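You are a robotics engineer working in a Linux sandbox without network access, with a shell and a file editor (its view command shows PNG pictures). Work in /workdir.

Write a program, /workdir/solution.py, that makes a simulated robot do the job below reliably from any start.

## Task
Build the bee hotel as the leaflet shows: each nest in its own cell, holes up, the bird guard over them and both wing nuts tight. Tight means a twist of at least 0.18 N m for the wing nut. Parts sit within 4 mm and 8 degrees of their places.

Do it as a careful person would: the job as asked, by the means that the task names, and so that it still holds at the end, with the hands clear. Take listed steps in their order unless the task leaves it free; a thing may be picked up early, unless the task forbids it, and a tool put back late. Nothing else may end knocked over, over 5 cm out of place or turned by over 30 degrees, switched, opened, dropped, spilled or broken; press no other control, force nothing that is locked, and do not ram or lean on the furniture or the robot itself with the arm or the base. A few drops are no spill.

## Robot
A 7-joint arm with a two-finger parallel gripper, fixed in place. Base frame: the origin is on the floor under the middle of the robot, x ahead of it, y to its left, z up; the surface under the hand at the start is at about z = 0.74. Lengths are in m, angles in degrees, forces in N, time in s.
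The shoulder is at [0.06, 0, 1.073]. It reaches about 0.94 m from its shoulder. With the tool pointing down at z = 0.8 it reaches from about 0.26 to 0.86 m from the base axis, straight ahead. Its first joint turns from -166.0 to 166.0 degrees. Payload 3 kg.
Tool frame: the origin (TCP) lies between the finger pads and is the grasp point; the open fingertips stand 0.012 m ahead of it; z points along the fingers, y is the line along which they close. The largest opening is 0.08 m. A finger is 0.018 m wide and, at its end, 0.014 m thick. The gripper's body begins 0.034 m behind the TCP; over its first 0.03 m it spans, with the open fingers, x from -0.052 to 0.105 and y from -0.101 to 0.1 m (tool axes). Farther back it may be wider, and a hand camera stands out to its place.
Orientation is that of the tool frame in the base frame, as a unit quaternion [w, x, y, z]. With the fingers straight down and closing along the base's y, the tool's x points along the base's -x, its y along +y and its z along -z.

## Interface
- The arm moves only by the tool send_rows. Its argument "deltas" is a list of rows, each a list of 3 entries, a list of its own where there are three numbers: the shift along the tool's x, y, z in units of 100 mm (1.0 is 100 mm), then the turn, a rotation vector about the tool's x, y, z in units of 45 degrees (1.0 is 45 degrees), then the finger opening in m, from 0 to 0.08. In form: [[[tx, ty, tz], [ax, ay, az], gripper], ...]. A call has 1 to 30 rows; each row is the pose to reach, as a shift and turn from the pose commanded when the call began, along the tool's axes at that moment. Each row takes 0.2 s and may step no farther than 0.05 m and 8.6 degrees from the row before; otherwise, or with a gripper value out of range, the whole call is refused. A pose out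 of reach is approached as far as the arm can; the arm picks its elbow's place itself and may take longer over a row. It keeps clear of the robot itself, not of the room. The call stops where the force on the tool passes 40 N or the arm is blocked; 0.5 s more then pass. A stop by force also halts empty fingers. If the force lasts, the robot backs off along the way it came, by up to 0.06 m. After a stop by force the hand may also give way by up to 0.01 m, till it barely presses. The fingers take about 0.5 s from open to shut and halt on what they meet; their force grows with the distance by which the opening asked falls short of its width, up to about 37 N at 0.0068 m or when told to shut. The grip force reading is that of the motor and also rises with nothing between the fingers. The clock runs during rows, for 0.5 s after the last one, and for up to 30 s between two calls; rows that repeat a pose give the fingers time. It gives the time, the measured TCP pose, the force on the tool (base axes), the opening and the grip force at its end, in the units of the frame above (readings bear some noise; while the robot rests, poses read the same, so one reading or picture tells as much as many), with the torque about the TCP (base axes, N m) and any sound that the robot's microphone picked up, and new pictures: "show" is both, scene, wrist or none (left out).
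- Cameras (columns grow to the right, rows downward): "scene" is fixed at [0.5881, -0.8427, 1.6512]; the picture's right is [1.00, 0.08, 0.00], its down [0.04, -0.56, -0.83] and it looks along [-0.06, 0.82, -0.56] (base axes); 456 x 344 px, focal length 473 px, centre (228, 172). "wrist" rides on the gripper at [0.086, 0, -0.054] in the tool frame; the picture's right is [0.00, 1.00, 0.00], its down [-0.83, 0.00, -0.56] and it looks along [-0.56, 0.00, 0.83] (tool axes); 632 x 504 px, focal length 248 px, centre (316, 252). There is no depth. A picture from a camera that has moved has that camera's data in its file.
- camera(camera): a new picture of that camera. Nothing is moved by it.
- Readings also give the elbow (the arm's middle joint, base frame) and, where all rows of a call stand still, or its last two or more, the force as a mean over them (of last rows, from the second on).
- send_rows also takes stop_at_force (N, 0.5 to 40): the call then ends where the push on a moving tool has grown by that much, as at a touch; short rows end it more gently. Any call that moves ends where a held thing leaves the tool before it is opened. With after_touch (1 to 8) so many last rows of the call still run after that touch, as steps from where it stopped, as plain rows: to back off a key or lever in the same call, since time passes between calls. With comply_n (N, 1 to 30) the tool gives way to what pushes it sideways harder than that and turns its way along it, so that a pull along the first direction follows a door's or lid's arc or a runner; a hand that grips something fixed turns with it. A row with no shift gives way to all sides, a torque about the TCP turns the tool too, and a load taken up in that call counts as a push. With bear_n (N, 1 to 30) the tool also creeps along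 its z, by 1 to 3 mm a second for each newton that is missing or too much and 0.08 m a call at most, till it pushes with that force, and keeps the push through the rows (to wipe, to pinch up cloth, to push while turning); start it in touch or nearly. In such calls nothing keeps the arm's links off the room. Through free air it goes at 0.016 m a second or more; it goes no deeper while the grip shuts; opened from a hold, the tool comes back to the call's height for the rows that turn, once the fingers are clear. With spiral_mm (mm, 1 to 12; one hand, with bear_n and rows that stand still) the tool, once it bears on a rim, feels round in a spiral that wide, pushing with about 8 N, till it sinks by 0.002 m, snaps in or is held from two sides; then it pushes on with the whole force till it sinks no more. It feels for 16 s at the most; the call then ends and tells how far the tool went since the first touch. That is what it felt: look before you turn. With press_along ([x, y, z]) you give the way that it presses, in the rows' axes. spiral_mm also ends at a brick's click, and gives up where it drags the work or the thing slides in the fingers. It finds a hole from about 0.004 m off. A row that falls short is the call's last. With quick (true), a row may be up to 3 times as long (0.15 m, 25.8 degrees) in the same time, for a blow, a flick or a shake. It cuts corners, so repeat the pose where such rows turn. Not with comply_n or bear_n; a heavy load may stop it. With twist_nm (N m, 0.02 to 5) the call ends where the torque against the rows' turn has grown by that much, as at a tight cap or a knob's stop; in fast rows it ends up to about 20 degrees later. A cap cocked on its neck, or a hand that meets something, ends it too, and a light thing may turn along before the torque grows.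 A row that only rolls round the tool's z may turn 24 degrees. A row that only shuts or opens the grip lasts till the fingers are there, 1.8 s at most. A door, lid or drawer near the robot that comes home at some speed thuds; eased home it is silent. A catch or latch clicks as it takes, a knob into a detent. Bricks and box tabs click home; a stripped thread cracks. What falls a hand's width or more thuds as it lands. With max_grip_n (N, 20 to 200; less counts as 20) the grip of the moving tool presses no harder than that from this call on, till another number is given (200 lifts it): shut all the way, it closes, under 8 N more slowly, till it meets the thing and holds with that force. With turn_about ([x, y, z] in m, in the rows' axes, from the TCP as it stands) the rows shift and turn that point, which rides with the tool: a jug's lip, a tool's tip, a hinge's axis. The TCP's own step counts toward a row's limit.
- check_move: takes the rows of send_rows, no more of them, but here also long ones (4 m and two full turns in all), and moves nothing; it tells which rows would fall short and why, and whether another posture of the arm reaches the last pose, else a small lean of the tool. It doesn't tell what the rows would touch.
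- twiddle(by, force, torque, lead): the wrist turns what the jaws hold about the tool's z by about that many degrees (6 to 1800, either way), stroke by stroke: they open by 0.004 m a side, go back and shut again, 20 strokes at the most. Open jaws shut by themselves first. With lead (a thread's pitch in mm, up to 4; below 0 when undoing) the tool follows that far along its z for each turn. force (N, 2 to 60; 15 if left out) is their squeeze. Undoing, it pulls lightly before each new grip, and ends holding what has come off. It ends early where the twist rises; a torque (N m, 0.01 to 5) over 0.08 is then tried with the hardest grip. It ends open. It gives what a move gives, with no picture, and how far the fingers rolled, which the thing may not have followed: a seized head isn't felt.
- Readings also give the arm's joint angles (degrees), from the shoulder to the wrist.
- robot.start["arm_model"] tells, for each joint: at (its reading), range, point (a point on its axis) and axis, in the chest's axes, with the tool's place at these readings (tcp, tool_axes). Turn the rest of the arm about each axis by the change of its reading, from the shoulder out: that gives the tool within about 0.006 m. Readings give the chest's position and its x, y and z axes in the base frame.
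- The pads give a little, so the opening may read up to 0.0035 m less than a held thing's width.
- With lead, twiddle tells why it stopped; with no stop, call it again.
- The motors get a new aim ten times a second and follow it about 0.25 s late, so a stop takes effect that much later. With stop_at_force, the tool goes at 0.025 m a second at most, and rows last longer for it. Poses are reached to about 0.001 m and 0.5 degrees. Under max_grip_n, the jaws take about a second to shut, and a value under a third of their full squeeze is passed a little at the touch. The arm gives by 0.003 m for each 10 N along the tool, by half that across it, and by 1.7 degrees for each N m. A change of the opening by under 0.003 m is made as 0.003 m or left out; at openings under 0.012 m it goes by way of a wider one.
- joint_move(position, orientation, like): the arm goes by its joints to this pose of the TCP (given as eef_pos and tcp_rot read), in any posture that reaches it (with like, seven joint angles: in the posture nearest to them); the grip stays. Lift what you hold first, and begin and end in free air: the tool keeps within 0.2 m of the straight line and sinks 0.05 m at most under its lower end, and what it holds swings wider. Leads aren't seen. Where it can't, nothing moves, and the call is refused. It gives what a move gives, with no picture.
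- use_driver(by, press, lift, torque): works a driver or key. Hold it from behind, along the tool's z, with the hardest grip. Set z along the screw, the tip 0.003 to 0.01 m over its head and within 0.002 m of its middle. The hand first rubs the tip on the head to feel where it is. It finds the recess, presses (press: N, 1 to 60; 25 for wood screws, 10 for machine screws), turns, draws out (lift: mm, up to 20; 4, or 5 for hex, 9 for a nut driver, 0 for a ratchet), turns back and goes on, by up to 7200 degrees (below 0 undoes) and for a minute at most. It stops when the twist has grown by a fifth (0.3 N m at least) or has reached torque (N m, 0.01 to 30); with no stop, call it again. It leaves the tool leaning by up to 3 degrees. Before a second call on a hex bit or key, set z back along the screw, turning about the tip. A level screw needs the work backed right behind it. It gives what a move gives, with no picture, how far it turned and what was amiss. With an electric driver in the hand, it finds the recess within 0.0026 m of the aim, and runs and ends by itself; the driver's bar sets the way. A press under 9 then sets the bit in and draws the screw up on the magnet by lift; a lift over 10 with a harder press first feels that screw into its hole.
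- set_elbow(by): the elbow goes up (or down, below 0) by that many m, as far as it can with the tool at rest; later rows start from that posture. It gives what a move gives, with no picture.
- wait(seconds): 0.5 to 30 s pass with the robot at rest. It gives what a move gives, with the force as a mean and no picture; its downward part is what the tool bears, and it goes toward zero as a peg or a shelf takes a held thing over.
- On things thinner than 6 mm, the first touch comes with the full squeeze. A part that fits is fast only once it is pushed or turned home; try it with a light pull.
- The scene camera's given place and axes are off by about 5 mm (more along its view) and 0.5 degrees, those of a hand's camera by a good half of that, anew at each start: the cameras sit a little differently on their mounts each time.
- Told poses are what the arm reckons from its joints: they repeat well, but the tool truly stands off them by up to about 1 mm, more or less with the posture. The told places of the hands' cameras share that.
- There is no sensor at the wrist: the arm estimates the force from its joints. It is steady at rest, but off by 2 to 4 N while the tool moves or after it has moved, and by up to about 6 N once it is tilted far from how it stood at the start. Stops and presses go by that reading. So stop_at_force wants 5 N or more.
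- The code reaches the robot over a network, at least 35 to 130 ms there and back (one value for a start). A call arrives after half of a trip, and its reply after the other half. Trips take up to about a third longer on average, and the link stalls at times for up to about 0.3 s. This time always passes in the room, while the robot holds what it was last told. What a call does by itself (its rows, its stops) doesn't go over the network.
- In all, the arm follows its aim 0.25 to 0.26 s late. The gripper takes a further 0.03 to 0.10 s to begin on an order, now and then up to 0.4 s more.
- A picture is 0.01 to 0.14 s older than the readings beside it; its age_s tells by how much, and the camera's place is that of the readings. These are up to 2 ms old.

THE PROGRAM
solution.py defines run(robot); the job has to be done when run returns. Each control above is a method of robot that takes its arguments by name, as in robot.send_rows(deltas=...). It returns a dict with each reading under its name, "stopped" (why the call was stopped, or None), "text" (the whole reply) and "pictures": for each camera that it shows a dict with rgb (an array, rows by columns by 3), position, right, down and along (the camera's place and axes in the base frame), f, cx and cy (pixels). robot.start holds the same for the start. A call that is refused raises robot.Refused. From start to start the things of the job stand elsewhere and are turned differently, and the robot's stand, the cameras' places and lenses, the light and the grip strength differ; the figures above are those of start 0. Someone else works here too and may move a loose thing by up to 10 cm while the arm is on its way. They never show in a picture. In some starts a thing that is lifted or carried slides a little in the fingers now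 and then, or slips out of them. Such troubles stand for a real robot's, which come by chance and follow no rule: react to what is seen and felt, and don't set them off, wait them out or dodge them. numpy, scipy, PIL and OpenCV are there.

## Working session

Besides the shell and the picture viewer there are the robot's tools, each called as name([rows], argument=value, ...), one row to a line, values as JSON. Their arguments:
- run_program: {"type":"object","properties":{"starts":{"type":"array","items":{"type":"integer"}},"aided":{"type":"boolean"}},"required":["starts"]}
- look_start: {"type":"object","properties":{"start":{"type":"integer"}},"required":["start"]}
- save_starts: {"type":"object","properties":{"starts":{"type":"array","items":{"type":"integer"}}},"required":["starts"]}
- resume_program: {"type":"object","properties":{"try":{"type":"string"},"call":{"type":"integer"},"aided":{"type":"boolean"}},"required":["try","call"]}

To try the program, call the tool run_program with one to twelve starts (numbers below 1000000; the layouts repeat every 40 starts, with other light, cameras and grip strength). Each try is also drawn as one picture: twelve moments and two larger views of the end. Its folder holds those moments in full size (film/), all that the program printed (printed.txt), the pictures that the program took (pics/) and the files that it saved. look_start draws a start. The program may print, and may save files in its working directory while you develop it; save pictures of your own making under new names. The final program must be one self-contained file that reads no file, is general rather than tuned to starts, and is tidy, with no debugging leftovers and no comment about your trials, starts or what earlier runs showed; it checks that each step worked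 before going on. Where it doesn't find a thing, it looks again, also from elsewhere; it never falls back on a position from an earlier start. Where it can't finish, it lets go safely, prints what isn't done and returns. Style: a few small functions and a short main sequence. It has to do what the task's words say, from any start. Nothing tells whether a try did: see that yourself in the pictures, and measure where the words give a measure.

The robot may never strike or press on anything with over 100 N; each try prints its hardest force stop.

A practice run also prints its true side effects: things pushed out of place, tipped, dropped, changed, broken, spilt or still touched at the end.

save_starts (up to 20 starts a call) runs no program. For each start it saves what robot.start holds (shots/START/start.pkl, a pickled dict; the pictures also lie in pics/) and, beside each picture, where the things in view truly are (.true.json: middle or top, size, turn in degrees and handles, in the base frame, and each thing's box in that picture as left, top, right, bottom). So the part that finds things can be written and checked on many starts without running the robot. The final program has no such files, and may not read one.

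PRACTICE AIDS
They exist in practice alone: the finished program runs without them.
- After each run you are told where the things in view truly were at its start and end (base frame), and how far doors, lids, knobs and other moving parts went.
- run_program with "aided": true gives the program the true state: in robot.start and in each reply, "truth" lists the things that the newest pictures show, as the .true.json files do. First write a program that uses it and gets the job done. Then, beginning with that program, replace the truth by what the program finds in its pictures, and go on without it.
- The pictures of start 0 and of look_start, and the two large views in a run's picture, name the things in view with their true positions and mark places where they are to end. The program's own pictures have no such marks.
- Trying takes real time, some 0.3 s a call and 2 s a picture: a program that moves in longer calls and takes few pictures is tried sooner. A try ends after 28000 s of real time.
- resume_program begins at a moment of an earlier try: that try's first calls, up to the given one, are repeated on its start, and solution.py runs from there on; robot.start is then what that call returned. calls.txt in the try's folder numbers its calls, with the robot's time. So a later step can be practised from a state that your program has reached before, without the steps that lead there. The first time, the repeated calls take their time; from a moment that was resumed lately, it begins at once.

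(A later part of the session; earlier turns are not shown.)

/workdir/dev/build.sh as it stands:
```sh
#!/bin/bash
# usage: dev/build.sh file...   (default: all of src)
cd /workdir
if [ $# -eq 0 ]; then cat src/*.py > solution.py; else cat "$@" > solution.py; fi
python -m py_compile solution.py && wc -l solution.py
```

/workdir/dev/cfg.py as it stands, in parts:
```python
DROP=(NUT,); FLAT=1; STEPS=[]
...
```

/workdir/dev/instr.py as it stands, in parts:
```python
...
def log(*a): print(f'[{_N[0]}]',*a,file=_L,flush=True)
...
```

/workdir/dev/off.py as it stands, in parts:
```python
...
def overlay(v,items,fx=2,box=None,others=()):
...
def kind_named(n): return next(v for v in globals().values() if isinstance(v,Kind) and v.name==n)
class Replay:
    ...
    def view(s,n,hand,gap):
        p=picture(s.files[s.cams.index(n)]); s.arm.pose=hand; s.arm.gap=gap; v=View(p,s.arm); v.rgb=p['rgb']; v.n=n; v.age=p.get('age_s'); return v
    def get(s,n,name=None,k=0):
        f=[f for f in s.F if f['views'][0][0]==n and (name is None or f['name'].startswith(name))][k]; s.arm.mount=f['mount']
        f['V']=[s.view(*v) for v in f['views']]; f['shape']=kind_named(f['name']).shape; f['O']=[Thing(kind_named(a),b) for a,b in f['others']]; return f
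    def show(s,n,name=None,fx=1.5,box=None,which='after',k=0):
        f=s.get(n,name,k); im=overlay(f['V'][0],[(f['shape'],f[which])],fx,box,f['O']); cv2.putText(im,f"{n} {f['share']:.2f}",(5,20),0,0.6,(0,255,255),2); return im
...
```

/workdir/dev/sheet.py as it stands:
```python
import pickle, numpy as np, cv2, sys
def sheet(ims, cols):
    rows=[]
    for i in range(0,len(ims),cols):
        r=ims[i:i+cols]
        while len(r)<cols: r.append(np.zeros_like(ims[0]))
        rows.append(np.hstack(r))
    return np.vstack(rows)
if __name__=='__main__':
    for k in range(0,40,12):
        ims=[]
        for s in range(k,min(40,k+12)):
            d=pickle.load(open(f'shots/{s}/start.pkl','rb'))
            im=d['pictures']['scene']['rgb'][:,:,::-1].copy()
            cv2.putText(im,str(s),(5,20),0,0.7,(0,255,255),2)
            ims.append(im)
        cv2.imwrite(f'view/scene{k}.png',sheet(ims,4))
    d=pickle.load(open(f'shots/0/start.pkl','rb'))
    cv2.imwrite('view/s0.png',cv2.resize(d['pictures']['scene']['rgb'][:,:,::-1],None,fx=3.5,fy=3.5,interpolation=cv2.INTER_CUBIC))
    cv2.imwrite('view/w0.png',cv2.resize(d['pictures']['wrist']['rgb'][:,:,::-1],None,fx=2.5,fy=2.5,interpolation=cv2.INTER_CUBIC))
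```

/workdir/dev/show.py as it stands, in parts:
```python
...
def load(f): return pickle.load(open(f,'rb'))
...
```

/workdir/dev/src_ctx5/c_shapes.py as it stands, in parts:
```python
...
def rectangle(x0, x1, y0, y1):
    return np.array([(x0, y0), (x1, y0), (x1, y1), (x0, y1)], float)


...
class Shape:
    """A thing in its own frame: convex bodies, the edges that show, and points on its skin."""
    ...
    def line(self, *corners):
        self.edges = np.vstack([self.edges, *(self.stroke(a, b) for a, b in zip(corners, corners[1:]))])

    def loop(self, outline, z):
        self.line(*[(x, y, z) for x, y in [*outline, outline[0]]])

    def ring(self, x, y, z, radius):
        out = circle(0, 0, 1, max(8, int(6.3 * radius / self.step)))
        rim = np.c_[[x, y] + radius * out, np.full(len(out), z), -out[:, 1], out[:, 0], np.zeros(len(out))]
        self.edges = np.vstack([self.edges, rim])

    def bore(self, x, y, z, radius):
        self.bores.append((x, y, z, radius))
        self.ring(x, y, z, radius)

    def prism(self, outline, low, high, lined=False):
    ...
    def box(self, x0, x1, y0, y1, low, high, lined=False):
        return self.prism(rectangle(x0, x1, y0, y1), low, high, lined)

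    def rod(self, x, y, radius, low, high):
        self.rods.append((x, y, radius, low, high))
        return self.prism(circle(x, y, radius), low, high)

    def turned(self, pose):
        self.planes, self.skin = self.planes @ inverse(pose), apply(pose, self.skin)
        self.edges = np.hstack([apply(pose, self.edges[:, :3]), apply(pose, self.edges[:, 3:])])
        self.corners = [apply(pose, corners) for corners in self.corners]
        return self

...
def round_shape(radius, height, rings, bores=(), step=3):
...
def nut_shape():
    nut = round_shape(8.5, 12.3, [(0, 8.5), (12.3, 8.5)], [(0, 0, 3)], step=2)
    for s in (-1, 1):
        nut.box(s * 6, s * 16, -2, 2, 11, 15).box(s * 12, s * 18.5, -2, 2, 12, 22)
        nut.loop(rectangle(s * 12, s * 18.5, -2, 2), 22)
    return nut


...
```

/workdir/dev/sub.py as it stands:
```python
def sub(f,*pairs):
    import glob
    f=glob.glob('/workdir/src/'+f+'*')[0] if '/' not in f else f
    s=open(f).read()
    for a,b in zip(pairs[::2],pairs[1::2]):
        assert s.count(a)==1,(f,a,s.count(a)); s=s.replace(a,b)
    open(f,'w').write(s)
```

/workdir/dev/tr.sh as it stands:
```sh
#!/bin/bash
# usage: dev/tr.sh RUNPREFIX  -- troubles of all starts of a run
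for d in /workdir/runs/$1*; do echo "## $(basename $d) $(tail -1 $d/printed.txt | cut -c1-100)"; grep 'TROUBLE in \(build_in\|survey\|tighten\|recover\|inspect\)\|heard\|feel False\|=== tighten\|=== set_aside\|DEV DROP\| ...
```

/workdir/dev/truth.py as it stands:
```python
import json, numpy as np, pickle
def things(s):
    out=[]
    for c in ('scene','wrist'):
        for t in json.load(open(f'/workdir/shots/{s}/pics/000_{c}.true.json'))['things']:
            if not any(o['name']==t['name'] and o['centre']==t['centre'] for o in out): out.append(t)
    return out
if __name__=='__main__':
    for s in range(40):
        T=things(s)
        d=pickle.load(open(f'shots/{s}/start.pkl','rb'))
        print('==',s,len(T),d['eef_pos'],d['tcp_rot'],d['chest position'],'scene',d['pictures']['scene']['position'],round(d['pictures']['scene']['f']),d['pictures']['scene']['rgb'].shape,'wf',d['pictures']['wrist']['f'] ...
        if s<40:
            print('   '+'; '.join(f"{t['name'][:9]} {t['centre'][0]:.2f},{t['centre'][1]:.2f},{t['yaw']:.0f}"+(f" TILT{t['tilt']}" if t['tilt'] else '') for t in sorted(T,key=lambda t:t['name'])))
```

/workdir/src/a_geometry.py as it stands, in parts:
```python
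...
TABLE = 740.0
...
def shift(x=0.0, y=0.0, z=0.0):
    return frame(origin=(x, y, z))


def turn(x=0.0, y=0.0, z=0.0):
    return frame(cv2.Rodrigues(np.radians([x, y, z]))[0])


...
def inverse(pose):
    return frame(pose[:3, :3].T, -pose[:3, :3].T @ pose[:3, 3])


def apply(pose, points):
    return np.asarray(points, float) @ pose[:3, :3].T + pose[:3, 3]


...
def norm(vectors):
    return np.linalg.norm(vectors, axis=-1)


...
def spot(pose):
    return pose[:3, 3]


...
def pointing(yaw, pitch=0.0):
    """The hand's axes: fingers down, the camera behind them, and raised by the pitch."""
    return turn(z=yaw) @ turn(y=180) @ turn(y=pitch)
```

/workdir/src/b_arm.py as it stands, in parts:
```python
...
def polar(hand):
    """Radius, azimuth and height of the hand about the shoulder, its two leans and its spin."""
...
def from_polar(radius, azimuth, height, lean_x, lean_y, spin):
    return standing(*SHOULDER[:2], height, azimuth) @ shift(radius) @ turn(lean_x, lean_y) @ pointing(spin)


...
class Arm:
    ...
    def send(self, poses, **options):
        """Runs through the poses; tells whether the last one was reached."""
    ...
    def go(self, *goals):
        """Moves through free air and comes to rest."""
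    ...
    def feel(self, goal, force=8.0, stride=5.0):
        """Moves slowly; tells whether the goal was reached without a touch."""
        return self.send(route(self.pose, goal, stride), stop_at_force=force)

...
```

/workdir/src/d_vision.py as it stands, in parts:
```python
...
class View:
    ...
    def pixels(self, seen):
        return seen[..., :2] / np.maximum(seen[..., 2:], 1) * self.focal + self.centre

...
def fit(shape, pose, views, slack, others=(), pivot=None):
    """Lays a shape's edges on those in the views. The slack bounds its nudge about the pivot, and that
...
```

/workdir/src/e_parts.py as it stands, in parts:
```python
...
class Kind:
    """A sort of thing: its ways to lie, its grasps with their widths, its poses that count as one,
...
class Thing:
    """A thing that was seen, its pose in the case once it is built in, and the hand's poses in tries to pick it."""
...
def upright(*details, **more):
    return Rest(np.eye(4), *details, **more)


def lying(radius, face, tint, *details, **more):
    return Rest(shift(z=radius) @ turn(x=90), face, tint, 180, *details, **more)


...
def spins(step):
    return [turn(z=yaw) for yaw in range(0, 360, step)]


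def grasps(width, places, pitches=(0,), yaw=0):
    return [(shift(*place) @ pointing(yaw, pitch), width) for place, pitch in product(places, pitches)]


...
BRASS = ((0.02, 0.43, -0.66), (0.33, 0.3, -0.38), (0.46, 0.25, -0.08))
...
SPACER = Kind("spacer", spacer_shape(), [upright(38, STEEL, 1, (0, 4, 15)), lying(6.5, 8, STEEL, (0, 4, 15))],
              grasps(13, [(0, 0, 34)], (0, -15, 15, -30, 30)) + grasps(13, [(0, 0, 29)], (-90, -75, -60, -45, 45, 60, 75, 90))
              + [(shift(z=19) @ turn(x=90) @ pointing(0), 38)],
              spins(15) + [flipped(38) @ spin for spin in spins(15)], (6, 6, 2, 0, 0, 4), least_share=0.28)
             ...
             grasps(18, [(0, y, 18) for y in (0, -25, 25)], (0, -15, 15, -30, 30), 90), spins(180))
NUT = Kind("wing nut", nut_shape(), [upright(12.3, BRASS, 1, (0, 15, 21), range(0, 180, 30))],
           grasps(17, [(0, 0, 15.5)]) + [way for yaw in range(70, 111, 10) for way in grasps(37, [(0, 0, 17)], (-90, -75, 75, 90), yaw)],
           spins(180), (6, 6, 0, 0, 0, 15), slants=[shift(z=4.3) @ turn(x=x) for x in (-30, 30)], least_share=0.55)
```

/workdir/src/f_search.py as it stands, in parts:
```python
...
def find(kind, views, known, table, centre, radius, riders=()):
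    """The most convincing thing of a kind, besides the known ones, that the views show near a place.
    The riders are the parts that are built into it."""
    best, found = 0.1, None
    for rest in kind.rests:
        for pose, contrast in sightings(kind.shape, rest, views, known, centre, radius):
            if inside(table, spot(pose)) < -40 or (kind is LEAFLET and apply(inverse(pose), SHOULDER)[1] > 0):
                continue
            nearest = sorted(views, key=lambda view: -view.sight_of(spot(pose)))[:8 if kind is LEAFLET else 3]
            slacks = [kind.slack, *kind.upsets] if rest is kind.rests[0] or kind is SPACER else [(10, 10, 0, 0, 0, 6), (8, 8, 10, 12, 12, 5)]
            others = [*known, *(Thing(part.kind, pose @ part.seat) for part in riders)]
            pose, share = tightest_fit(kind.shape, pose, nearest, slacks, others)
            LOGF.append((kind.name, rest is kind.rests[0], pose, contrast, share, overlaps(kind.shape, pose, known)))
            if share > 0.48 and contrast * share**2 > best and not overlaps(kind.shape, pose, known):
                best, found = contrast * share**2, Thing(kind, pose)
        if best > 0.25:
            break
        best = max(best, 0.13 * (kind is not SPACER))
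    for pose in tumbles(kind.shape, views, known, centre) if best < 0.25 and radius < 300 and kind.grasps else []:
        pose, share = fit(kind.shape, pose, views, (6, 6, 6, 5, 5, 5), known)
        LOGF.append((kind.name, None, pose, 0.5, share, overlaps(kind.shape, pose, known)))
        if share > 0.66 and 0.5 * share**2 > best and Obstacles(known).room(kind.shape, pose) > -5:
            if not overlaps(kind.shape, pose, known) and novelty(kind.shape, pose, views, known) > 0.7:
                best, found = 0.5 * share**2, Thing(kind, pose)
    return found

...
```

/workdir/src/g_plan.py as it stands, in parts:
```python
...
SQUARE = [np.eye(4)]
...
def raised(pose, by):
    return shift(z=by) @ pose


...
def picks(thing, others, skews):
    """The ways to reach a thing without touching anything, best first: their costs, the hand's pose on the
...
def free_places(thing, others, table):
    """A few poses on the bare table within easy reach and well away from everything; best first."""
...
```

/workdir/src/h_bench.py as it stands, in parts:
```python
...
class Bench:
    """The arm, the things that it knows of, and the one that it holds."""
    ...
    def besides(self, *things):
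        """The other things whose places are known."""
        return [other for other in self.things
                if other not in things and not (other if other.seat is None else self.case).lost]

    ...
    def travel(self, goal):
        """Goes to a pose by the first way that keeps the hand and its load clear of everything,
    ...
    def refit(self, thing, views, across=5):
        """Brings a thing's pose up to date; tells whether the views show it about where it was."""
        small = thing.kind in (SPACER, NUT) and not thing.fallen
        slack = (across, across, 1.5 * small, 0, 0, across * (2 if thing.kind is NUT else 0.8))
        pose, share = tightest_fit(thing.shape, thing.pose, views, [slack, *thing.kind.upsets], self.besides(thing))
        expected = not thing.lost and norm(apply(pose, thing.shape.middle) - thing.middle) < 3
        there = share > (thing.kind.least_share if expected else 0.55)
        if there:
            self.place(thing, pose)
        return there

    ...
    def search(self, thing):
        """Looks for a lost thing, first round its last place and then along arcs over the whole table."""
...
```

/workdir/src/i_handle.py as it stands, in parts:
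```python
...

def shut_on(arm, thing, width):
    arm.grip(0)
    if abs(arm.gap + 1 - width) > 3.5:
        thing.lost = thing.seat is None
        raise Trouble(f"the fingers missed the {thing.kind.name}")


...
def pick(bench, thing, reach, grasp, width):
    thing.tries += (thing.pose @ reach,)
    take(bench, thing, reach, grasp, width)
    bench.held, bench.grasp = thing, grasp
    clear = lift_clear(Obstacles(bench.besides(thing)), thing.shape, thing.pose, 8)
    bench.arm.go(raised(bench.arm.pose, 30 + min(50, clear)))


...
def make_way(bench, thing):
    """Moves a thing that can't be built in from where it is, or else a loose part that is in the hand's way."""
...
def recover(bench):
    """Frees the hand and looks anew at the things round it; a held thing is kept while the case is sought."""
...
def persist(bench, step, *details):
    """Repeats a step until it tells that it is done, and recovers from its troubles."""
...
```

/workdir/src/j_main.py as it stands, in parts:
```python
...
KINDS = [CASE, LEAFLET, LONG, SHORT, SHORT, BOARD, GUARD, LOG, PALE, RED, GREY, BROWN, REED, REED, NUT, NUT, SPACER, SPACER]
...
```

```bash
cd /workdir && dev/tr.sh 037 80 22
```

```text
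## 037_start57 Not finished: the wing nut is not where it was. Not built in: long divider, short divider, short div
[37] heard: thud|[37] DEV DROP wing nut 0 3|[57] DEV DROP wing nut 5 18|[67] lost ['wing nut'] (21.5s)|[74] lost ['wing nut'] (9.8s)|[90] aside wing nut False fallen False |[90] aside wing nut False fallen True |[109] aside short divider True fallen False |[109] aside wing nut False fallen False |[114]  the wing nut is not where it was|[122] aside wing nut False fallen False |[127]  the wing nut is not where it was|[135] aside wing nut False fallen False |[137]  the wing nut is not where it was|[145] aside wing nut False fallen False |[150]  the wing nut is not where it was|[158] aside wing nut False fallen False |[158] aside wing nut False fallen True |[174]  the hand can't get at the wing nut|[183] aside wing nut False fallen False |[183] aside wing nut False fallen False |[199]  the hand can't get at the wing nut|
## 037_start58 RuntimeError: dev: gave up on wing nut
[30] lost ['brown'] (11.4s)|[94] heard: thud|[94] DEV DROP wing nut 0 3|[116] heard: thud|[116] DEV DROP wing nut 4 16|[126] aside wing nut False fallen True |[134]  a part slipped out of the fingers|[168] lost ['wing nut'] (10.3s)|[168] aside wing nut True fallen True (12.4s)|[175] aside wing nut False fallen True |[194] aside wing nut True fallen False |[204] heard: thud ; stopped in row 13: the held thing left the tool; is now the |[204]  a part slipped out of the fingers|[213] lost ['wing nut'] (12.3s)|[220] lost ['wing nut'] (10.0s)|[270] aside wing nut False fallen False |[270] aside wing nut False fallen False |[288] aside short divider True fallen False |[288] aside wing nut False fallen False |[291]  the wing nut is not where it was|[300] lost ['wing nut'] (8.5s)|[307] lost ['wing nut']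 (8.4s)|
## 037_start59 Not finished: the wing nut is not where it was. Not built in: long divider, short divider, short div
[38] heard: thud|[38] DEV DROP wing nut 0 3|[58] heard: thud|[58] DEV DROP wing nut 16 20|[76]  the fingers missed the wing nut|[87]  the wing nut is not where it was|[97]  the wing nut is not where it was|[110]  the wing nut is not where it was|[121]  the wing nut is not where it was|[132]  the wing nut is not where it was|[143]  the wing nut is not where it was|[153]  the wing nut is not where it was|[163]  the wing nut is not where it was|[173]  the wing nut is not where it was|[186]  the wing nut is not where it was|[196]  the wing nut is not where it was|
## 037_start60 Not finished: the arm did not arrive (out of reach). Not built in: long divider, short divider, shor
[37] heard: thud|[37] DEV DROP wing nut 0 3|[46] lost ['wing nut'] (10.1s)|[64] DEV DROP wing nut 8 16|[79]  the wing nut is not where it was|[90]  the wing nut is not where it was|[100]  the wing nut is not where it was|[113]  the wing nut is not where it was|[124]  the wing nut is not where it was|[138]  the wing nut is not where it was|[148]  the wing nut is not where it was|[158]  the wing nut is not where it was|[169]  the wing nut is not where it was|[185]  the fingers missed the wing nut|[194] aside wing nut False fallen True |[194] aside wing nut False fallen False |[210]  the hand can't get at the wing nut|[219] lost ['wing nut'] |[226] aside wing nut False fallen False |[226] aside wing nut False fallen False |[239]  the arm did not arrive (out of reach)|[242] unwound [50.4, -10.2, -0.9, 122.9, -0.3, 67.2, -44.5] |
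## 037_start61 RuntimeError: dev: gave up on wing nut
[39] heard: thud|[39] DEV DROP wing nut 0 3|[48] lost ['wing nut'] (9.7s)|[55] lost ['wing nut'] (9.5s)|[105]  the wing nut is nowhere to be seen|[114] lost ['wing nut'] |[121] lost ['wing nut'] (9.8s)| if _miss[0]>1: raise RuntimeError('dev: gave up on '+t.kind.name)|RuntimeError: dev: gave up on wing nut|
## 037_start62 Not finished: the hand can't get at the wing nut. Not built in: long divider, short divider, short d
[37] DEV DROP wing nut 0 3|[57] heard: thud|[57] DEV DROP wing nut 7 17|[75]  the fingers missed the wing nut|[92]  the fingers missed the wing nut|[109]  the fingers missed the wing nut|[117] lost ['wing nut'] (9.7s)|[126]  the wing nut is not where it was|[140]  the wing nut is not where it was|[149] aside wing nut False fallen True |[149] aside wing nut False fallen True |[165]  the hand can't get at the wing nut|[174] lost ['wing nut', 'wing nut'] |[181] lost ['wing nut'] |[187] aside wing nut False fallen True |[187] aside wing nut False fallen True |[203]  the hand can't get at the wing nut|[212] lost ['wing nut', 'wing nut'] |[219] lost ['wing nut'] |[225] aside wing nut False fallen True |[225] aside wing nut False fallen True |[241]  the hand can't get at the wing nut|
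```

```bash
cd /workdir && sed -n '/surveyed/,$p' runs/037_start59/log.txt | cut -c1-170 | head -90
```

```text
[25] === surveyed, mount [ 0.49  0.85  8.87  0.16 -0.1   0.1 ] bias [-0.84  0.51  1.3 ] (37.9s)
[25]  plan wing nut [499.31   6.73 776.5   -0.     0.   130.93] g [ 0.   0.  15.5] w 17 goal [556.04  61.78 882.  ] up 1.0 
[28]    fit wing nut  0.88 [-0.04  0.07 -0.71 -0.    0.    0.17] [28]
[30]   feel True left [ 0. -0.  0.] 
[31]    pose off [-0.11 -0.78  0.37  0.16 -0.22  0.13]
[31]    fit wing nut  0.87 [ 0.22 -0.04 -0.49  0.    0.   -0.61] [31]
[31]    fit wing nut  0.87 [ 0.04  0.01 -0.07 -0.    0.    0.41] [31, 28]
[33]   feel True left [ 0. -0.  0.] 
[34]   grip 0 gap 15.8 f 34.4 
[38]   CALL send_rows {} | eef_pos: [0.7298, 0.0007, 0.8907] ; ft_force: [-0.7, 0.0, 0.3] ; mean force: [-0.73, 0.01, 0.26] ; opening: 0.0257 ; j: [41.2, 36.5, -40.3, 120
[38] === DEV DROP wing nut 0 3
[38]  TROUBLE in line_up : dev drop
[38]  TROUBLE in build_in : dev drop
[39]   grip 0 gap 0.0 f 26.2 
[40]   grip 8.0 gap 7.9 f 0.1 
[43]    pose off [ 1.65  0.33 -0.35  0.11 -0.01 -0.31]
[43]    TRUE off wing nut [  71.75  -36.74 -138.31] at [0.804, -0.038, 0.748] tilt 90
[45]    pose off [ 0.16 -0.85 -0.38  0.22  0.04  0.23]
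[45]    TRUE off wing nut [  71.75  -36.74 -138.31] at [0.804, -0.038, 0.748] tilt 90
[47]    TRUE off wing nut [  71.75  -36.74 -138.31] at [0.804, -0.038, 0.748] tilt 90
[47]    fit wing nut  0.06 [ 4.09 -1.98  0.   -0.   -0.    0.26] [43, 45, 47]
[47]    fit wing nut  0.84 [ 0.64  0.44 -2.03  0.    0.    0.33] [43, 45, 47]
[47]    fit spacer  0.87 [-0.3   0.39 -0.87  0.    0.   -0.  ] [43, 45, 47]
[47]   find wing nut (array([804., -38., 747.]), np.float64(-0.0)) [(0.37, 0.5, 0.86), (0.37, 0.5, 0.85), (0.36, 0.5, 0.85)]
[47]   reviewed [730.   0. 890.] lost [] (11.1s)
[47] === recovered (11.1s)
[47]  plan wing nut [456.32   2.   774.47  -0.     0.   135.69] g [ 0.   0.  15.5] w 17 goal [556.04  61.78 882.  ] up 1.0 
[49]    fit wing nut  0.89 [-0.3  -0.15 -0.33  0.   -0.    0.  ] [49]
[51]   feel True left [0. 0. 0.] 
[52]    fit wing nut  0.87 [ 0.77 -0.17  0.4  -0.    0.   -0.23] [52]
[52]    fit wing nut  0.80 [-1.16 -0.02  1.2   0.    0.    0.03] [52, 49]
[54]   feel True left [0. 0. 0.] 
[55]   grip 0 gap 15.8 f 34.3 
[58]   CALL send_rows {} | eef_pos: [0.3234, 0.4897, 0.9263] ; ft_force: [0.4, -0.1, -1.5] ; opening: 0.026 ; j: [75.0, 12.9, -13.4, 125.4, 4.6, 42.0, -2.4] ; heard: thud
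[58] === DEV DROP wing nut 16 20
[58]  TROUBLE in line_up : dev drop
[58]  TROUBLE in build_in : dev drop
[59]   grip 0 gap 0.0 f 26.1 
[60]   grip 8.0 gap 7.9 f 0.0 
[63]    pose off [-0.65 -0.01 -2.56 -0.26 -0.15  0.22]
[63]    TRUE off wing nut [  40.05  -33.94 -156.  ] at [0.363, 0.456, 0.764] tilt 0
[65]    TRUE off wing nut [  40.05  -33.94 -156.  ] at [0.363, 0.456, 0.764] tilt 0
[67]    TRUE off wing nut [  40.05  -33.94 -156.  ] at [0.363, 0.456, 0.764] tilt 0
[67]    fit case  0.96 [ 0.07 -0.09 -0.    0.   -0.   -0.02] [63, 65, 67]
[67]    fit nest log  0.82 [-0.42  0.81 -0.   -0.    0.    0.  ] [63, 65, 67]
[67]    fit pale nest block  0.87 [-0.1   0.31 -0.   -0.    0.   -0.28] [63, 65, 67]
[67]    fit grey nest block  0.79 [ 0.04  0.25 -0.    0.    0.    0.22] [63, 65, 67]
[67]    fit wing nut  0.15 [-0.07 -0.29  0.3   0.   -0.   -0.51] [63, 65, 67]
[67]   find wing nut (array([363., 456., 762.]), np.float64(1.0)) [(0.46, 0.5, 0.96), (0.46, 0.5, 0.96), (0.46, 0.5, 0.96)]
[67]   reviewed [322.95 489.94 924.5 ] lost [] (10.9s)
[67] === recovered (10.9s)
[67]  plan wing nut NONE 
[67]  plan wing nut NONE 
[67]  plan wing nut [750.1   -3.15 754.42  -0.19   1.85 152.81] g [ 1.96  7.32 16.79] w 37 goal [670.02  -4.47 744.3 ] up 0.9 
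[70]    pose off [-0.3  -0.77  0.49 -0.09 -0.21 -0.28]
[70]    fit wing nut  0.74 [ 0.56  0.35 -0.   -0.   -0.    0.7 ] [70]
[72]   feel True left [0. 0. 0.] 
[73]    fit wing nut  0.71 [ 0.45  0.43 -0.   -0.   -0.   -0.22] [73]
[73]    fit wing nut  0.67 [-0.19 -0.19  0.   -0.    0.    0.1 ] [73, 70]
[75]   feel True left [ 0. -0.  0.] 
[76]   grip 0 gap 13.2 f 33.7 
[76]  TROUBLE in set_aside : the fingers missed the wing nut
[76]  TROUBLE in build_in : the fingers missed the wing nut
[77]   grip 21.2 gap 21.3 f 0.0 
[81]    TRUE off wing nut [ 5.3  -6.77  1.  ] at [0.809, -0.044, 0.748] tilt 90
[83]    pose off [ 0.32  0.11 -0.76  0.06 -0.02  0.14]
[83]    TRUE off wing nut [ 5.3  -6.77  1.  ] at [0.809, -0.044, 0.748] tilt 90
[85]    pose off [ 0.69 -0.35  0.73 -0.05  0.31  0.18]
[85]    TRUE off wing nut [ 5.3  -6.77  1.  ] at [0.809, -0.044, 0.748] tilt 90
[85]    fit wing nut  0.39 [-3.28 -2.03 -0.   -0.   -0.    0.07] [81, 83, 85]
[85]   find wing nut (array([810., -43., 747.]), np.float64(-0.1)) [(0.28, 0.5, 0.74), (0.27, 0.5, 0.74), (0.27, 0.5, 0.74)]
[85]   reviewed [808.9  -40.21 754.42] lost [] (9.9s)
[85] === recovered (9.9s)
[85]  plan wing nut NONE 
[85]  plan wing nut NONE 
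[85]  plan wing nut [748.39  -3.66 757.01  20.69  -9.7   61.2 ] g [-4.79  9.38 15.53] w 37 goal [670.02  -4.47 744.3 ] up 0.9 
[87]    pose off [-0.45  1.17 -0.8  -0.01 -0.34  0.02]
[87]    fit wing nut  0.53 [-0.34 -0.2  -0.   -0.    0.    1.56] [87]
[87]  TROUBLE in set_aside : the wing nut is not where it was
[87]  TROUBLE in build_in : the wing nut is not where it was
[88]   grip 88.10000000000001 gap 80.1 f 0.0 
[93]    pose off [ 0.17 -0.87 -0.12 -0.05  0.21  0.07]
[95]    fit wing nut  0.74 [-0.13 -0.1  -0.    0.   -0.   -0.34] [91, 93, 95]
[95]   reviewed [815.71 -31.71 878.92] lost [] 
[95] === recovered 
[95]  plan wing nut NONE 
[95]  plan wing nut NONE 
[95]  plan wing nut [748.2   -3.67 757.01  20.64  -9.82  60.86] g [-4.79  9.38 15.53] w 37 goal [670.02  -4.47 744.3 ] up 0.9 
[97]    fit wing nut  0.54 [-0.   -0.1  -0.   -0.    0.    1.71] [97]
[97]  TROUBLE in set_aside : the wing nut is not where it was
```

```bash
cd /workdir && grep -n "nest log" runs/037_start58/log.txt | cut -c1-150 | head -20; echo; sed -n '/^\[226\]/,$p' runs/037_start60/log.txt | grep -v "TRUE\|fit " | cut -c1-330 | head -20; echo; grep -h "TRUE off wing" runs/037*/log.txt | awk '{print $(NF-4),$(NF-3),$(NF-2),$NF}' | uniq | awk '!s[$0]++' | tr '\n' ';'
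```

```text
17:[24]   find nest log (array([228., 698., 785.]), np.float64(1.0)) [(0.35, 0.64, 0.74), (0.02, 0.16, 0.31), (0.01, 0.14, 0.26)]
98:[104]    fit nest log  0.85 [ 1.16  1.85 -0.    0.   -0.    0.  ] [100, 102, 104]
142:[126]  plan nest log [720.07  76.44 825.     0.    -0.    48.56] g [-0.  0. 85.] w 50 goal [610.  68. 740.] up 1.0 
143:[128]    fit nest log  0.85 [ 0.42  0.09 -0.    0.    0.    0.  ] [128]
144:[130]    fit nest log  0.75 [-0.33  0.06 -0.    0.    0.   -0.  ] [130]
145:[130]    fit nest log  0.80 [ 0.11 -0.05 -0.    0.    0.    0.  ] [130, 128]
153:[139]    TRUE off nest log [ 56.1   63.25 -71.  ] at [0.284, 0.764, 0.765] tilt 90
154:[141]    TRUE off nest log [ 56.1   63.25 -71.  ] at [0.284, 0.764, 0.765] tilt 90
155:[143]    TRUE off nest log [ 56.1   63.25 -71.  ] at [0.284, 0.764, 0.765] tilt 90
156:[143]    fit nest log  0.10 [ 0.44 -2.19  0.    0.   -0.    0.01] [139, 141, 143]
160:[143]   find nest log (array([286., 764., 765.]), np.float64(0.0)) [(0.47, 0.75, 0.79), (0.45, 0.75, 0.77), (0.16, 0.44, 0.61)]
190:[168]    fit nest log  0.82 [-0.33  0.54 -0.   -0.   -0.   -0.14] [164, 166, 168]
205:[175]    fit nest log  0.79 [ 0.07 -0.08 -0.   -0.    0.    0.01] [171, 173, 175]

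[226]    pose off [ 0.21 -0.98 -0.26 -0.31  0.06 -0.31]
[226]   reviewed [500.8  -59.89 766.  ] lost [] 
[226]  plan wing nut NONE 
[226]  plan wing nut NONE 
[226]  plan wing nut NONE 
[226]  plan wing nut NONE 
[226] === set_aside wing nut False fallen False 
[226]  plan wing nut NONE 
[226]  plan wing nut NONE 
[226]  plan wing nut NONE 
[226]  plan wing nut NONE 
[226]  plan wing nut NONE 
[226]  plan wing nut NONE 
[226]  plan wing nut NONE 
[226]  plan wing nut NONE 
[226]  plan wing nut NONE 
[226]  plan wing nut NONE 
[226] === set_aside wing nut False fallen False 
[226]  plan wing nut NONE 
[226]  plan wing nut NONE 

[0.524, 0.405, 0.748] 90;[0.586, 0.023, 0.763] 90;[0.222, 0.655, 0.748] 90;[0.616, 0.103, 0.766] 0;[0.328, 0.602, 0.748] 90;[0.391, 0.425, 0.764] 0;[0.804, -0.038, 0.748] 90;[0.363, 0.456, 0.764] 0;[0.809, -0.044, 0.748] 90;[0.406, -0.51, 0.748] 90;[0.502, -0.06, 0.766] 0;[0.381, -0.526, 0.748] 123;[0.466, 0.64, 0.748] 90;[0.12, -0.674, 0.748] 90;[0.36, -0.312, 0.748] 123;[0.122, -0.686, 0.748] 90;[0.116, -0.719, 0.748] 90;[0.102, -0.744, 0.748] 90;
```

```bash
cd /workdir && python - <<'EOF'
import sys; sys.path.insert(0,'dev')
from off import *
R=Replay('037_start59')
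ims=[R.show(n,'wing',5,(70,70)) for n in (70,73,87)]
f=R.get(73,'wing'); ims.append(overlay(f['V'][0],[],5,tuple(np.r_[f['V'][0].pixels(apply(inverse(f['V'][0].camera),spot(f['after'])))-35,f['V'][0].pixels(apply(inverse(f['V'][0].camera),spot(f['after'])))+35].astype(int))))
print(f['after'])
cv2.imwrite('view/a.png',np.hstack([cv2.resize(i,(350,350)) for i in ims]))
T=pickle.load(open(R.d+'/truth.pkl','rb')); print([x for x in T[73] if 'nut' in x['name']])
EOF
```

```text
[[  0.49  -0.11   0.87 794.09]
 [  0.83  -0.24  -0.5  -31.49]
 [  0.26   0.97  -0.03 747.3 ]
 [  0.     0.     0.     1.  ]]
[{'name': 'wing nut', 'centre': [0.804, -0.038, 0.748], 'size': [0.04, 0.017, 0.022], 'yaw': -121.0, 'tilt': 90, 'foot_top_z': [0.734, 0.762]}, {'name': 'wing nut', 'centre': [0.363, 0.456, 0.764], 'size': [0.04, 0.017, 0.022], 'yaw': -113.0, 'tilt': 0, 'foot_top_z': [0.753, 0.775]}]
```

View /workdir/view/a.png

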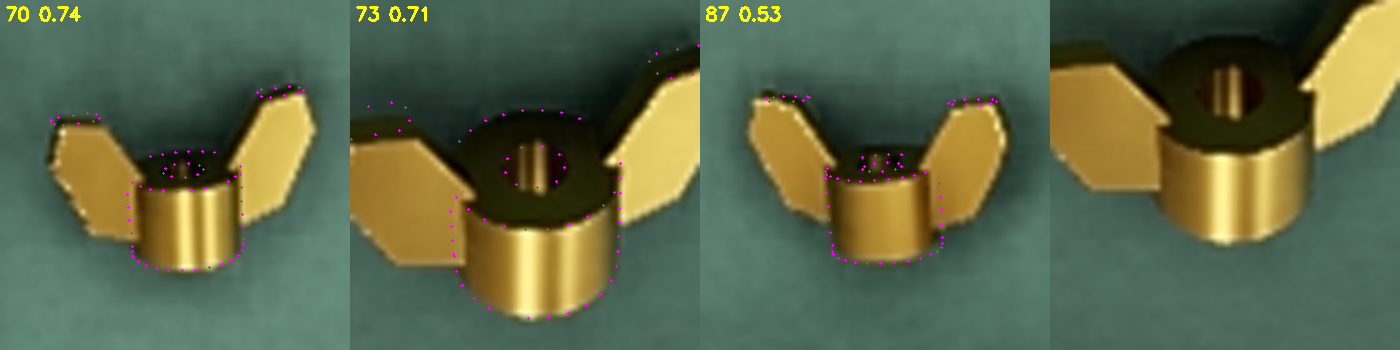

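```bash
cd /workdir && sed -n '146,152p' runs/037_start58/log.txt | cut -c1-250; sed -n '/^\[2[23][0-9]\]/p' runs/037_start60/log.txt | grep -v "TRUE\|fit \|plan\|pose off" | cut -c1-400 | tail -12
```

```text
[132]   feel True left [-0.  0.  0.] 
[133]   grip 0 gap 49.6 f 21.1 
[134]   CALL send_rows {} | eef_pos: [0.228, 0.7006, 0.876] ; ft_force: [0.1, 0.8, 0.7] ; mean force: [-0.06, 0.38, 0.76] ; opening: 0.0394 ; j: [90.0, 44.4, -17.4, 83.8, 15.2, 53.9, -56.5] ; stopped in row 4: the held thing left the tool;  is now th
[134]  TROUBLE in set_aside : a part slipped out of the fingers
[134]  TROUBLE in build_in : a part slipped out of the fingers
[135]   grip 0 gap 0.0 f 16.6 
[136]   grip 8.0 gap 7.9 f 0.0 
[226]   reviewed [500.8  -59.89 766.  ] lost [] 
[226] === set_aside wing nut False fallen False 
[226] === set_aside wing nut False fallen False 
[239]   CALL send_rows {} | eef_pos: [0.4339, 0.4353, 1.0471] ; ft_force: [0.3, -1.4, -0.6] ; opening: 0.0798 ; j: [163.8, -46.7, -89.8, 108.0, -61.5, 91.4, -44.0] ; out of reach, approached as far as the arm can: row 1 (row 1: joint 1 at its end (1 is at the shoulder); short by 0.014 m and 2.0 degrees)
[239]  TROUBLE in build_in : the arm did not arrive (out of reach)
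```

```bash
cd /workdir && python - <<'EOF'
import sys; sys.path.insert(0,'dev')
from off import *
R=Replay('037_start59'); ims=[]
for n in (70,73,87):
    f=R.get(n,'wing'); v=f['V'][0]; P=f['after']
    side=np.sign(apply(inverse(P),spot(v.camera))[1])
    xs,zs=np.meshgrid(np.arange(-24,24,0.1),np.arange(26,-4,-0.1))
    pts=apply(P,np.stack([xs,np.full_like(xs,2*side),zs],-1))
    im=cv2.remap(v.rgb[...,::-1].copy(),v.pixels(apply(inverse(v.camera),pts)).astype(np.float32),None,cv2.INTER_CUBIC)
    for x in range(-20,21,5): cv2.line(im,(240+10*x,0),(240+10*x,300),(255,0,255),1)
    for z in range(0,26,5): cv2.line(im,(0,260-10*z),(480,260-10*z),(255,0,255),1)
    ims.append(im)
cv2.imwrite('view/a.png',np.hstack(ims))
EOF
```

```text
(no output)
```

View /workdir/view/a.png

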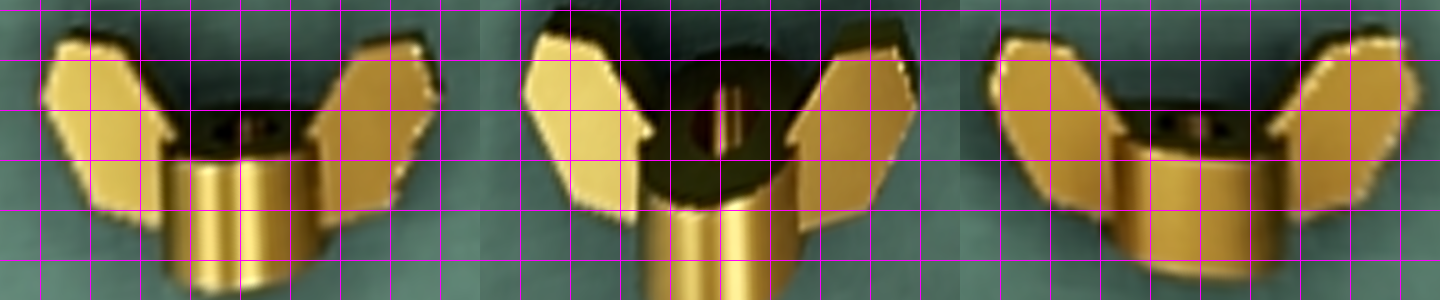

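```bash
cd /workdir && cat > dev/tnut.py <<'EOF'
import sys; sys.path.insert(0,'/workdir/dev')
import off; from off import *
def new_shape(step=2,thick=2):
    nut=Shape(step)
    for s in (-1,1):
        nut.prism(np.array([(7,3),(15,5.5),(19.8,16),(18,22),(11.7,21),(6.7,12.5)])*(s,1),-thick,thick,lined=True)
    nut.turned(turn(x=90)).rod(0,0,8.5,0,12.3)
    nut.ring(0,0,0,8.5); nut.ring(0,0,12.3,8.5); nut.bore(0,0,12.3,3)
    return nut
NEW=new_shape()
def one(r):
    R=Replay(r); T=pickle.load(open(R.d+'/truth.pkl','rb')); out=[]; seen=set()
    for f in R.F:
        key=tuple(v[0] for v in f['views'])
        if f['name']!='wing nut' or key in seen or len(out)>16: continue
        seen.add(key)
        R.arm.mount=f['mount']; V=[R.view(*v) for v in f['views']]; O=[Thing(kind_named(a),b) for a,b in f['others']]
        c=[1000*np.array(x['centre']) for v in f['views'] for x in T.get(v[0],[]) if x['name']=='wing nut'] or [np.zeros(3)]
        row=[]
        for sh in (NUT.shape,NEW):
            p,s=fit(sh,f['before'],V,f['slack'],O,f['pivot']); m=apply(p,(0,0,11)); row+=[s,min(norm((m-x)[:2]) for x in c)]
        out.append((f['pivot'] is not None, f['before'][2,2]<0.9, min(norm(apply(f['before'],(0,0,11))-x) for x in c)<8, f['before'][2,3]>860 and f['pivot'] is None,*row))
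    return out
if __name__=='__main__':
    from multiprocessing import Pool
    with Pool(2) as P: A=np.array(sum(P.map(one,sys.argv[1:],1),[]),float)
    for key in sorted(set(map(tuple,A[:,:4]))):
        B=A[(A[:,:4]==key).all(1)][:,4:]; print('held,fallen,there,stud',np.int_(key),len(B),'old',np.percentile(B[:,0],[0,10,50,100]),np.median(B[:,1]).round(2),'new',np.percentile(B[:,2],[0,10,50,100]),np.median(B[:,3]).round(2))
EOF
time python dev/tnut.py $(ls -d runs/037* runs/036* runs/033*)
```

```text
held,fallen,there,stud [0 0 0 0] 1 old [0.25 0.25 0.25 0.25] 22.75 new [0.26 0.26 0.26 0.26] 18.08
held,fallen,there,stud [0 0 0 1] 5 old [0.15 0.18 0.28 0.53] 68.29 new [0.13 0.16 0.29 0.52] 70.15
held,fallen,there,stud [0 0 1 0] 120 old [0.61 0.82 0.87 0.92] 0.82 new [0.67 0.77 0.84 0.96] 0.84
held,fallen,there,stud [0 0 1 1] 90 old [0.47 0.65 0.84 0.97] 0.85 new [0.42 0.59 0.83 0.95] 0.82
held,fallen,there,stud [0 1 0 0] 7 old [0.17 0.19 0.39 0.64] 23.39 new [0.14 0.15 0.35 0.63] 24.96
held,fallen,there,stud [0 1 0 1] 9 old [0.04 0.06 0.13 0.29] 78.58 new [0.07 0.07 0.11 0.28] 79.82
held,fallen,there,stud [0 1 1 0] 35 old [0.43 0.51 0.66 0.79] 1.01 new [0.4  0.55 0.65 0.85] 0.8
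held,fallen,there,stud [1 0 1 0] 54 old [0.46 0.66 0.78 0.91] 1.33 new [0.33 0.61 0.78 0.9 ] 1.28
held,fallen,there,stud [1 1 1 0] 2 old [0.37 0.37 0.37 0.37] 2.51 new [0.25 0.25 0.26 0.27] 2.34
real	0m12.305s
user	0m22.174s
sys	0m0.878s
```

```bash
cd /workdir && cat > dev/tnut2.py <<'EOF'
from tnut import *
def variant(thick,outl,top):
    nut=Shape(2); W=np.array([(7,3),(15,5.5),(19.8,16),(18,22),(11.7,21.5),(6.7,12.5)])
    for s in (-1,1):
        nut.prism(W*(s,1),-thick,thick,lined=outl==1)
        if outl==2:
            for z in (-thick,thick): nut.line(*[(s*x,y,z) for x,y in W[:3]])
    nut.turned(turn(x=90)).rod(0,0,8.5,0,12.3)
    nut.ring(0,0,0,8.5); nut.ring(0,0,12.3,8.5); nut.bore(0,0,12.3,3)
    if top:
        for s in (-1,1): nut.loop(rectangle(s*12,s*18.5,-thick,thick),22)
    return nut
SH=[NUT.shape,variant(1.6,1,0),variant(2,0,1),variant(2,2,1),variant(1.6,2,1)]
def one(r):
    R=Replay(r); T=pickle.load(open(R.d+'/truth.pkl','rb')); out=[]; seen=set()
    for f in R.F:
        key=tuple(v[0] for v in f['views'])
        if f['name']!='wing nut' or key in seen or len(out)>16: continue
        seen.add(key)
        R.arm.mount=f['mount']; V=[R.view(*v) for v in f['views']]; O=[Thing(kind_named(a),b) for a,b in f['others']]
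        c=[1000*np.array(x['centre']) for v in f['views'] for x in T.get(v[0],[]) if x['name']=='wing nut'] or [np.zeros(3)]
        fallen=f['before'][2,2]<0.9
        out.append((f['pivot'] is not None, fallen, min(norm(apply(f['before'],(0,0,11))-x) for x in c)<8, f['before'][2,3]>860 and f['pivot'] is None,*[fit(sh,f['before'],V,(3,3,1,8,8,8) if fallen else f['slack'],O,f['pivot'])[1] for sh in SH]))
    return out
from multiprocessing import Pool
with Pool(2) as P: A=np.array(sum(P.map(one,sys.argv[1:],1),[]),float)
for key in sorted(set(map(tuple,A[:,:4]))):
    B=A[(A[:,:4]==key).all(1)][:,4:]; print(np.int_(key),len(B),*np.percentile(B,[0,10,50] if key[2] else [50,100],axis=0).T)
EOF
time python dev/tnut2.py $(ls -d runs/037* runs/036* runs/033*)
```

```text
[0 0 0 0] 1 [0.25 0.25] [0.23 0.23] [0.24 0.24] [0.25 0.25] [0.25 0.25]
[0 0 0 1] 5 [0.28 0.53] [0.28 0.51] [0.27 0.57] [0.28 0.53] [0.24 0.55]
[0 0 1 0] 120 [0.61 0.82 0.87] [0.59 0.72 0.78] [0.61 0.81 0.86] [0.61 0.76 0.82] [0.56 0.74 0.8 ]
[0 0 1 1] 90 [0.47 0.65 0.84] [0.4  0.59 0.76] [0.49 0.66 0.85] [0.45 0.58 0.83] [0.43 0.6  0.78]
[0 1 0 0] 7 [0.37 0.6 ] [0.4  0.49] [0.43 0.57] [0.41 0.54] [0.42 0.53]
[0 1 0 1] 9 [0.14 0.27] [0.15 0.26] [0.13 0.22] [0.16 0.25] [0.15 0.29]
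[0 1 1 0] 35 [0.54 0.59 0.7 ] [0.64 0.73 0.82] [0.51 0.64 0.74] [0.64 0.69 0.77] [0.62 0.7  0.77]
[1 0 1 0] 54 [0.46 0.66 0.78] [0.37 0.53 0.66] [0.43 0.67 0.79] [0.38 0.66 0.75] [0.35 0.57 0.74]
[1 1 1 0] 2 [0.41 0.42 0.42] [0.45 0.45 0.45] [0.49 0.5  0.52] [0.45 0.46 0.5 ] [0.44 0.44 0.45]
real	0m20.302s
user	0m37.192s
sys	0m0.714s
```

```bash
cd /workdir && python - <<'EOF'
import sys; sys.path.insert(0,'dev')
from sub import sub
sub('c_', '''    nut = round_shape(8.5, 12.3, [(0, 8.5), (12.3, 8.5)], [(0, 0, 3)], step=2)
    for s in (-1, 1):
        nut.box(s * 6, s * 16, -2, 2, 11, 15).box(s * 12, s * 18.5, -2, 2, 12, 22)
        nut.loop(rectangle(s * 12, s * 18.5, -2, 2), 22)
    return nut
''','''    wing = np.array([(7, 3), (15, 5.5), (19.8, 16), (18, 22), (11.7, 21.5), (6.7, 12.5)])
    nut = Shape(2).prism(wing, -2, 2).prism(wing * (-1, 1), -2, 2).turned(turn(x=90)).rod(0, 0, 8.5, 0, 12.3)
    nut.bore(0, 0, 12.3, 3)
    for s, z in ((-1, 0), (1, 12.3)):
        nut.ring(0, 0, z, 8.5)
        nut.loop(rectangle(s * 12, s * 18.5, -2, 2), 22)
    return nut
''')
s=open('src/e_parts.py').read(); i=s.index('NUT = Kind(')
s=s[:i]+'''NUT = Kind("wing nut", nut_shape(), [upright(12.3, BRASS, 1, (0, 15, 21), range(0, 180, 30)), lying(8.5, 10, BRASS, (0, 4, 15), (0, 180))],
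           grasps(17, [(0, 0, 15.5)]), spins(180), (6, 6, 0, 0, 0, 15), slants=[shift(z=4.3) @ turn(x=x) for x in (-30, 30)], least_share=0.55)
NUT.grasps += [way for yaw in (70, 80, 90, 100, 110) for way in grasps(39, [(0, 0, 15)], (75, 90, 105, 120), yaw)]


'''
open('src/e_parts.py','w').write(s)
sub('h_','''        small = thing.kind in (SPACER, NUT) and not thing.fallen
        slack = (across, across, 1.5 * small, 0, 0, across * (2 if thing.kind is NUT else 0.8))
''','''        small, tilt = thing.kind in (SPACER, NUT) and not thing.fallen, 6 * (thing.kind is NUT and thing.fallen)
        slack = (across, across, 1.5 * small, tilt, tilt, across * (2 if thing.kind is NUT else 0.8))
''')
sub('i_','''    shut_on(arm, thing, width)
    thing.pose = hand @ inverse(grasp)
''','''    if thing.kind is NUT and thing.fallen:
        arm.feel(raised(hand, -2))
    shut_on(arm, thing, width)
    thing.pose = hand @ inverse(grasp)
''')
sub('f_','rest is kind.rests[0] or kind is SPACER else','rest is kind.rests[0] or kind is SPACER else')
EOF
cd dev && time python t5.py "[(s,i) for s in range(6) for i in range(4)]" v
```

```text
12 of 24 mean picks 1.17
0:0 1s r545 z748 wing ~(r538 l15 s61) wing (r520 l0 s0)
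0:1 2s r571 z749 wing ~(r560 l15 s33) wing (r520 l0 s0)
0:2 0s r568 z749 !!the hand can't
0:3 2s r558 z769 wing ~(r568 l4 s146) wing ~(r520 l15 s90) wing (r520 l0 s0)
1:0 0s r574 z764 !!the hand can't
1:1 1s r584 z749 wing ~(r599 l15 s185) wing (r550 l0 s0)
1:2 1s r628 z749 wing ~(r643 l15 s171) wing (r550 l0 s0)
1:3 0s r517 z769 !!the hand can't
2:0 1s r532 z748 wing ~(r546 l18 s181) wing (r670 l0 s-0)
2:1 2s r531 z749 wing ~(r534 l30 s-104) wing ~(r490 l15 s90) wing (r490 l0 s45)
2:2 1s r489 z776 wing ~(r477 l1 s-33) wing (r430 l0 s45)
2:3 0s r625 z754 !!the hand can't
3:0 1s r585 z748 !!the hand can't
3:1 1s r579 z764 wing ~(r579 l1 s-90) wing (r670 l0 s-0)
3:2 0s r547 z749 !!the hand can't
3:3 1s r657 z754 !!the hand can't
4:0 2s r545 z748 !!the hand can't
4:1 2s r542 z749 !!the hand can't
4:2 2s r535 z764 wing ~(r544 l15 s-105) wing ~(r550 l15 s90) wing (r550 l0 s0)
4:3 1s r508 z754 !!the hand can't
5:0 0s r553 z748 !!the hand can't
5:1 1s r547 z749 !!the hand can't
5:2 1s r554 z764 wing ~(r561 l5 s-99) wing (r550 l0 s45)
5:3 2s r573 z781 wing ~(r575 l4 s-82) wing ~(r550 l15 s90) wing (r550 l0 s0)
real	0m14.407s
user	0m26.892s
sys	0m0.315s
```

```bash
cd /workdir && python - <<'EOF'
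import sys; sys.path.insert(0,'dev')
from sub import sub
sub('e_','''(75, 90, 105, 120), yaw)]
''','''(75, 90, 105, 120), yaw)]
NUT.grasps += [(shift(z=7.5) @ turn(x=90) @ pointing(yaw, pitch), 15) for yaw, pitch in product((0, 180), (-18, 0, 18))]
''')
EOF
cat > dev/nutdrill.py <<'EOF'

def _drop(b,nut,k):
    b.search(nut)
    if nut.fallen: return True
    way=picks(nut,b.besides(nut),SQUARE)[0][1:]; pick(b,nut,*way); s=b.arm
    p=free_places(nut,b.besides(nut),b.table)[0]; b.travel(from_polar(*polar(p)[:2],TABLE+95,0,0,20+25*k)); s.go(s.pose@turn(x=30)); s.aim=s.gap+10
    try: s.send([s.pose]*3)
    except Trouble: pass
    log('=== DEV DROP'); recover(b); return True
def _stand(b,nut):
    b.search(nut)
    if not nut.fallen: return True
    if not make_way(b,nut): raise RuntimeError('no way')
def _run(robot):
    b=Bench(robot,KINDS); persist(b,survey); nut=[t for t in b.things if t.kind is NUT][0]; out=[]
    for k in range(4):
        persist(b,_drop,nut,k); t=round(np.degrees(np.arccos(min(1,nut.pose[2,2])))); n=len(nut.tries)
        persist(b,_stand,nut); print((t,len(nut.tries)-n),end=' '); nut.tries=()
EOF
dev/build.sh src/*.py dev/instr.py dev/nutdrill.py; cd dev && time python t5.py "[(s,i) for s in range(6) for i in range(4)]"
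```

```text
1647 solution.py
15 of 24 mean picks 1.58
1:3 0s r517 z769 !!the hand can't
2:3 0s r625 z754 !!the hand can't
3:0 2s r585 z748 !!the hand can't
3:2 1s r547 z749 !!the hand can't
3:3 1s r657 z754 !!the hand can't
4:0 2s r545 z748 !!the hand can't
4:1 2s r542 z749 !!the hand can't
4:3 1s r508 z754 !!the hand can't
5:1 1s r547 z749 !!the hand can't
real	0m23.934s
user	0m46.459s
sys	0m0.486s
```

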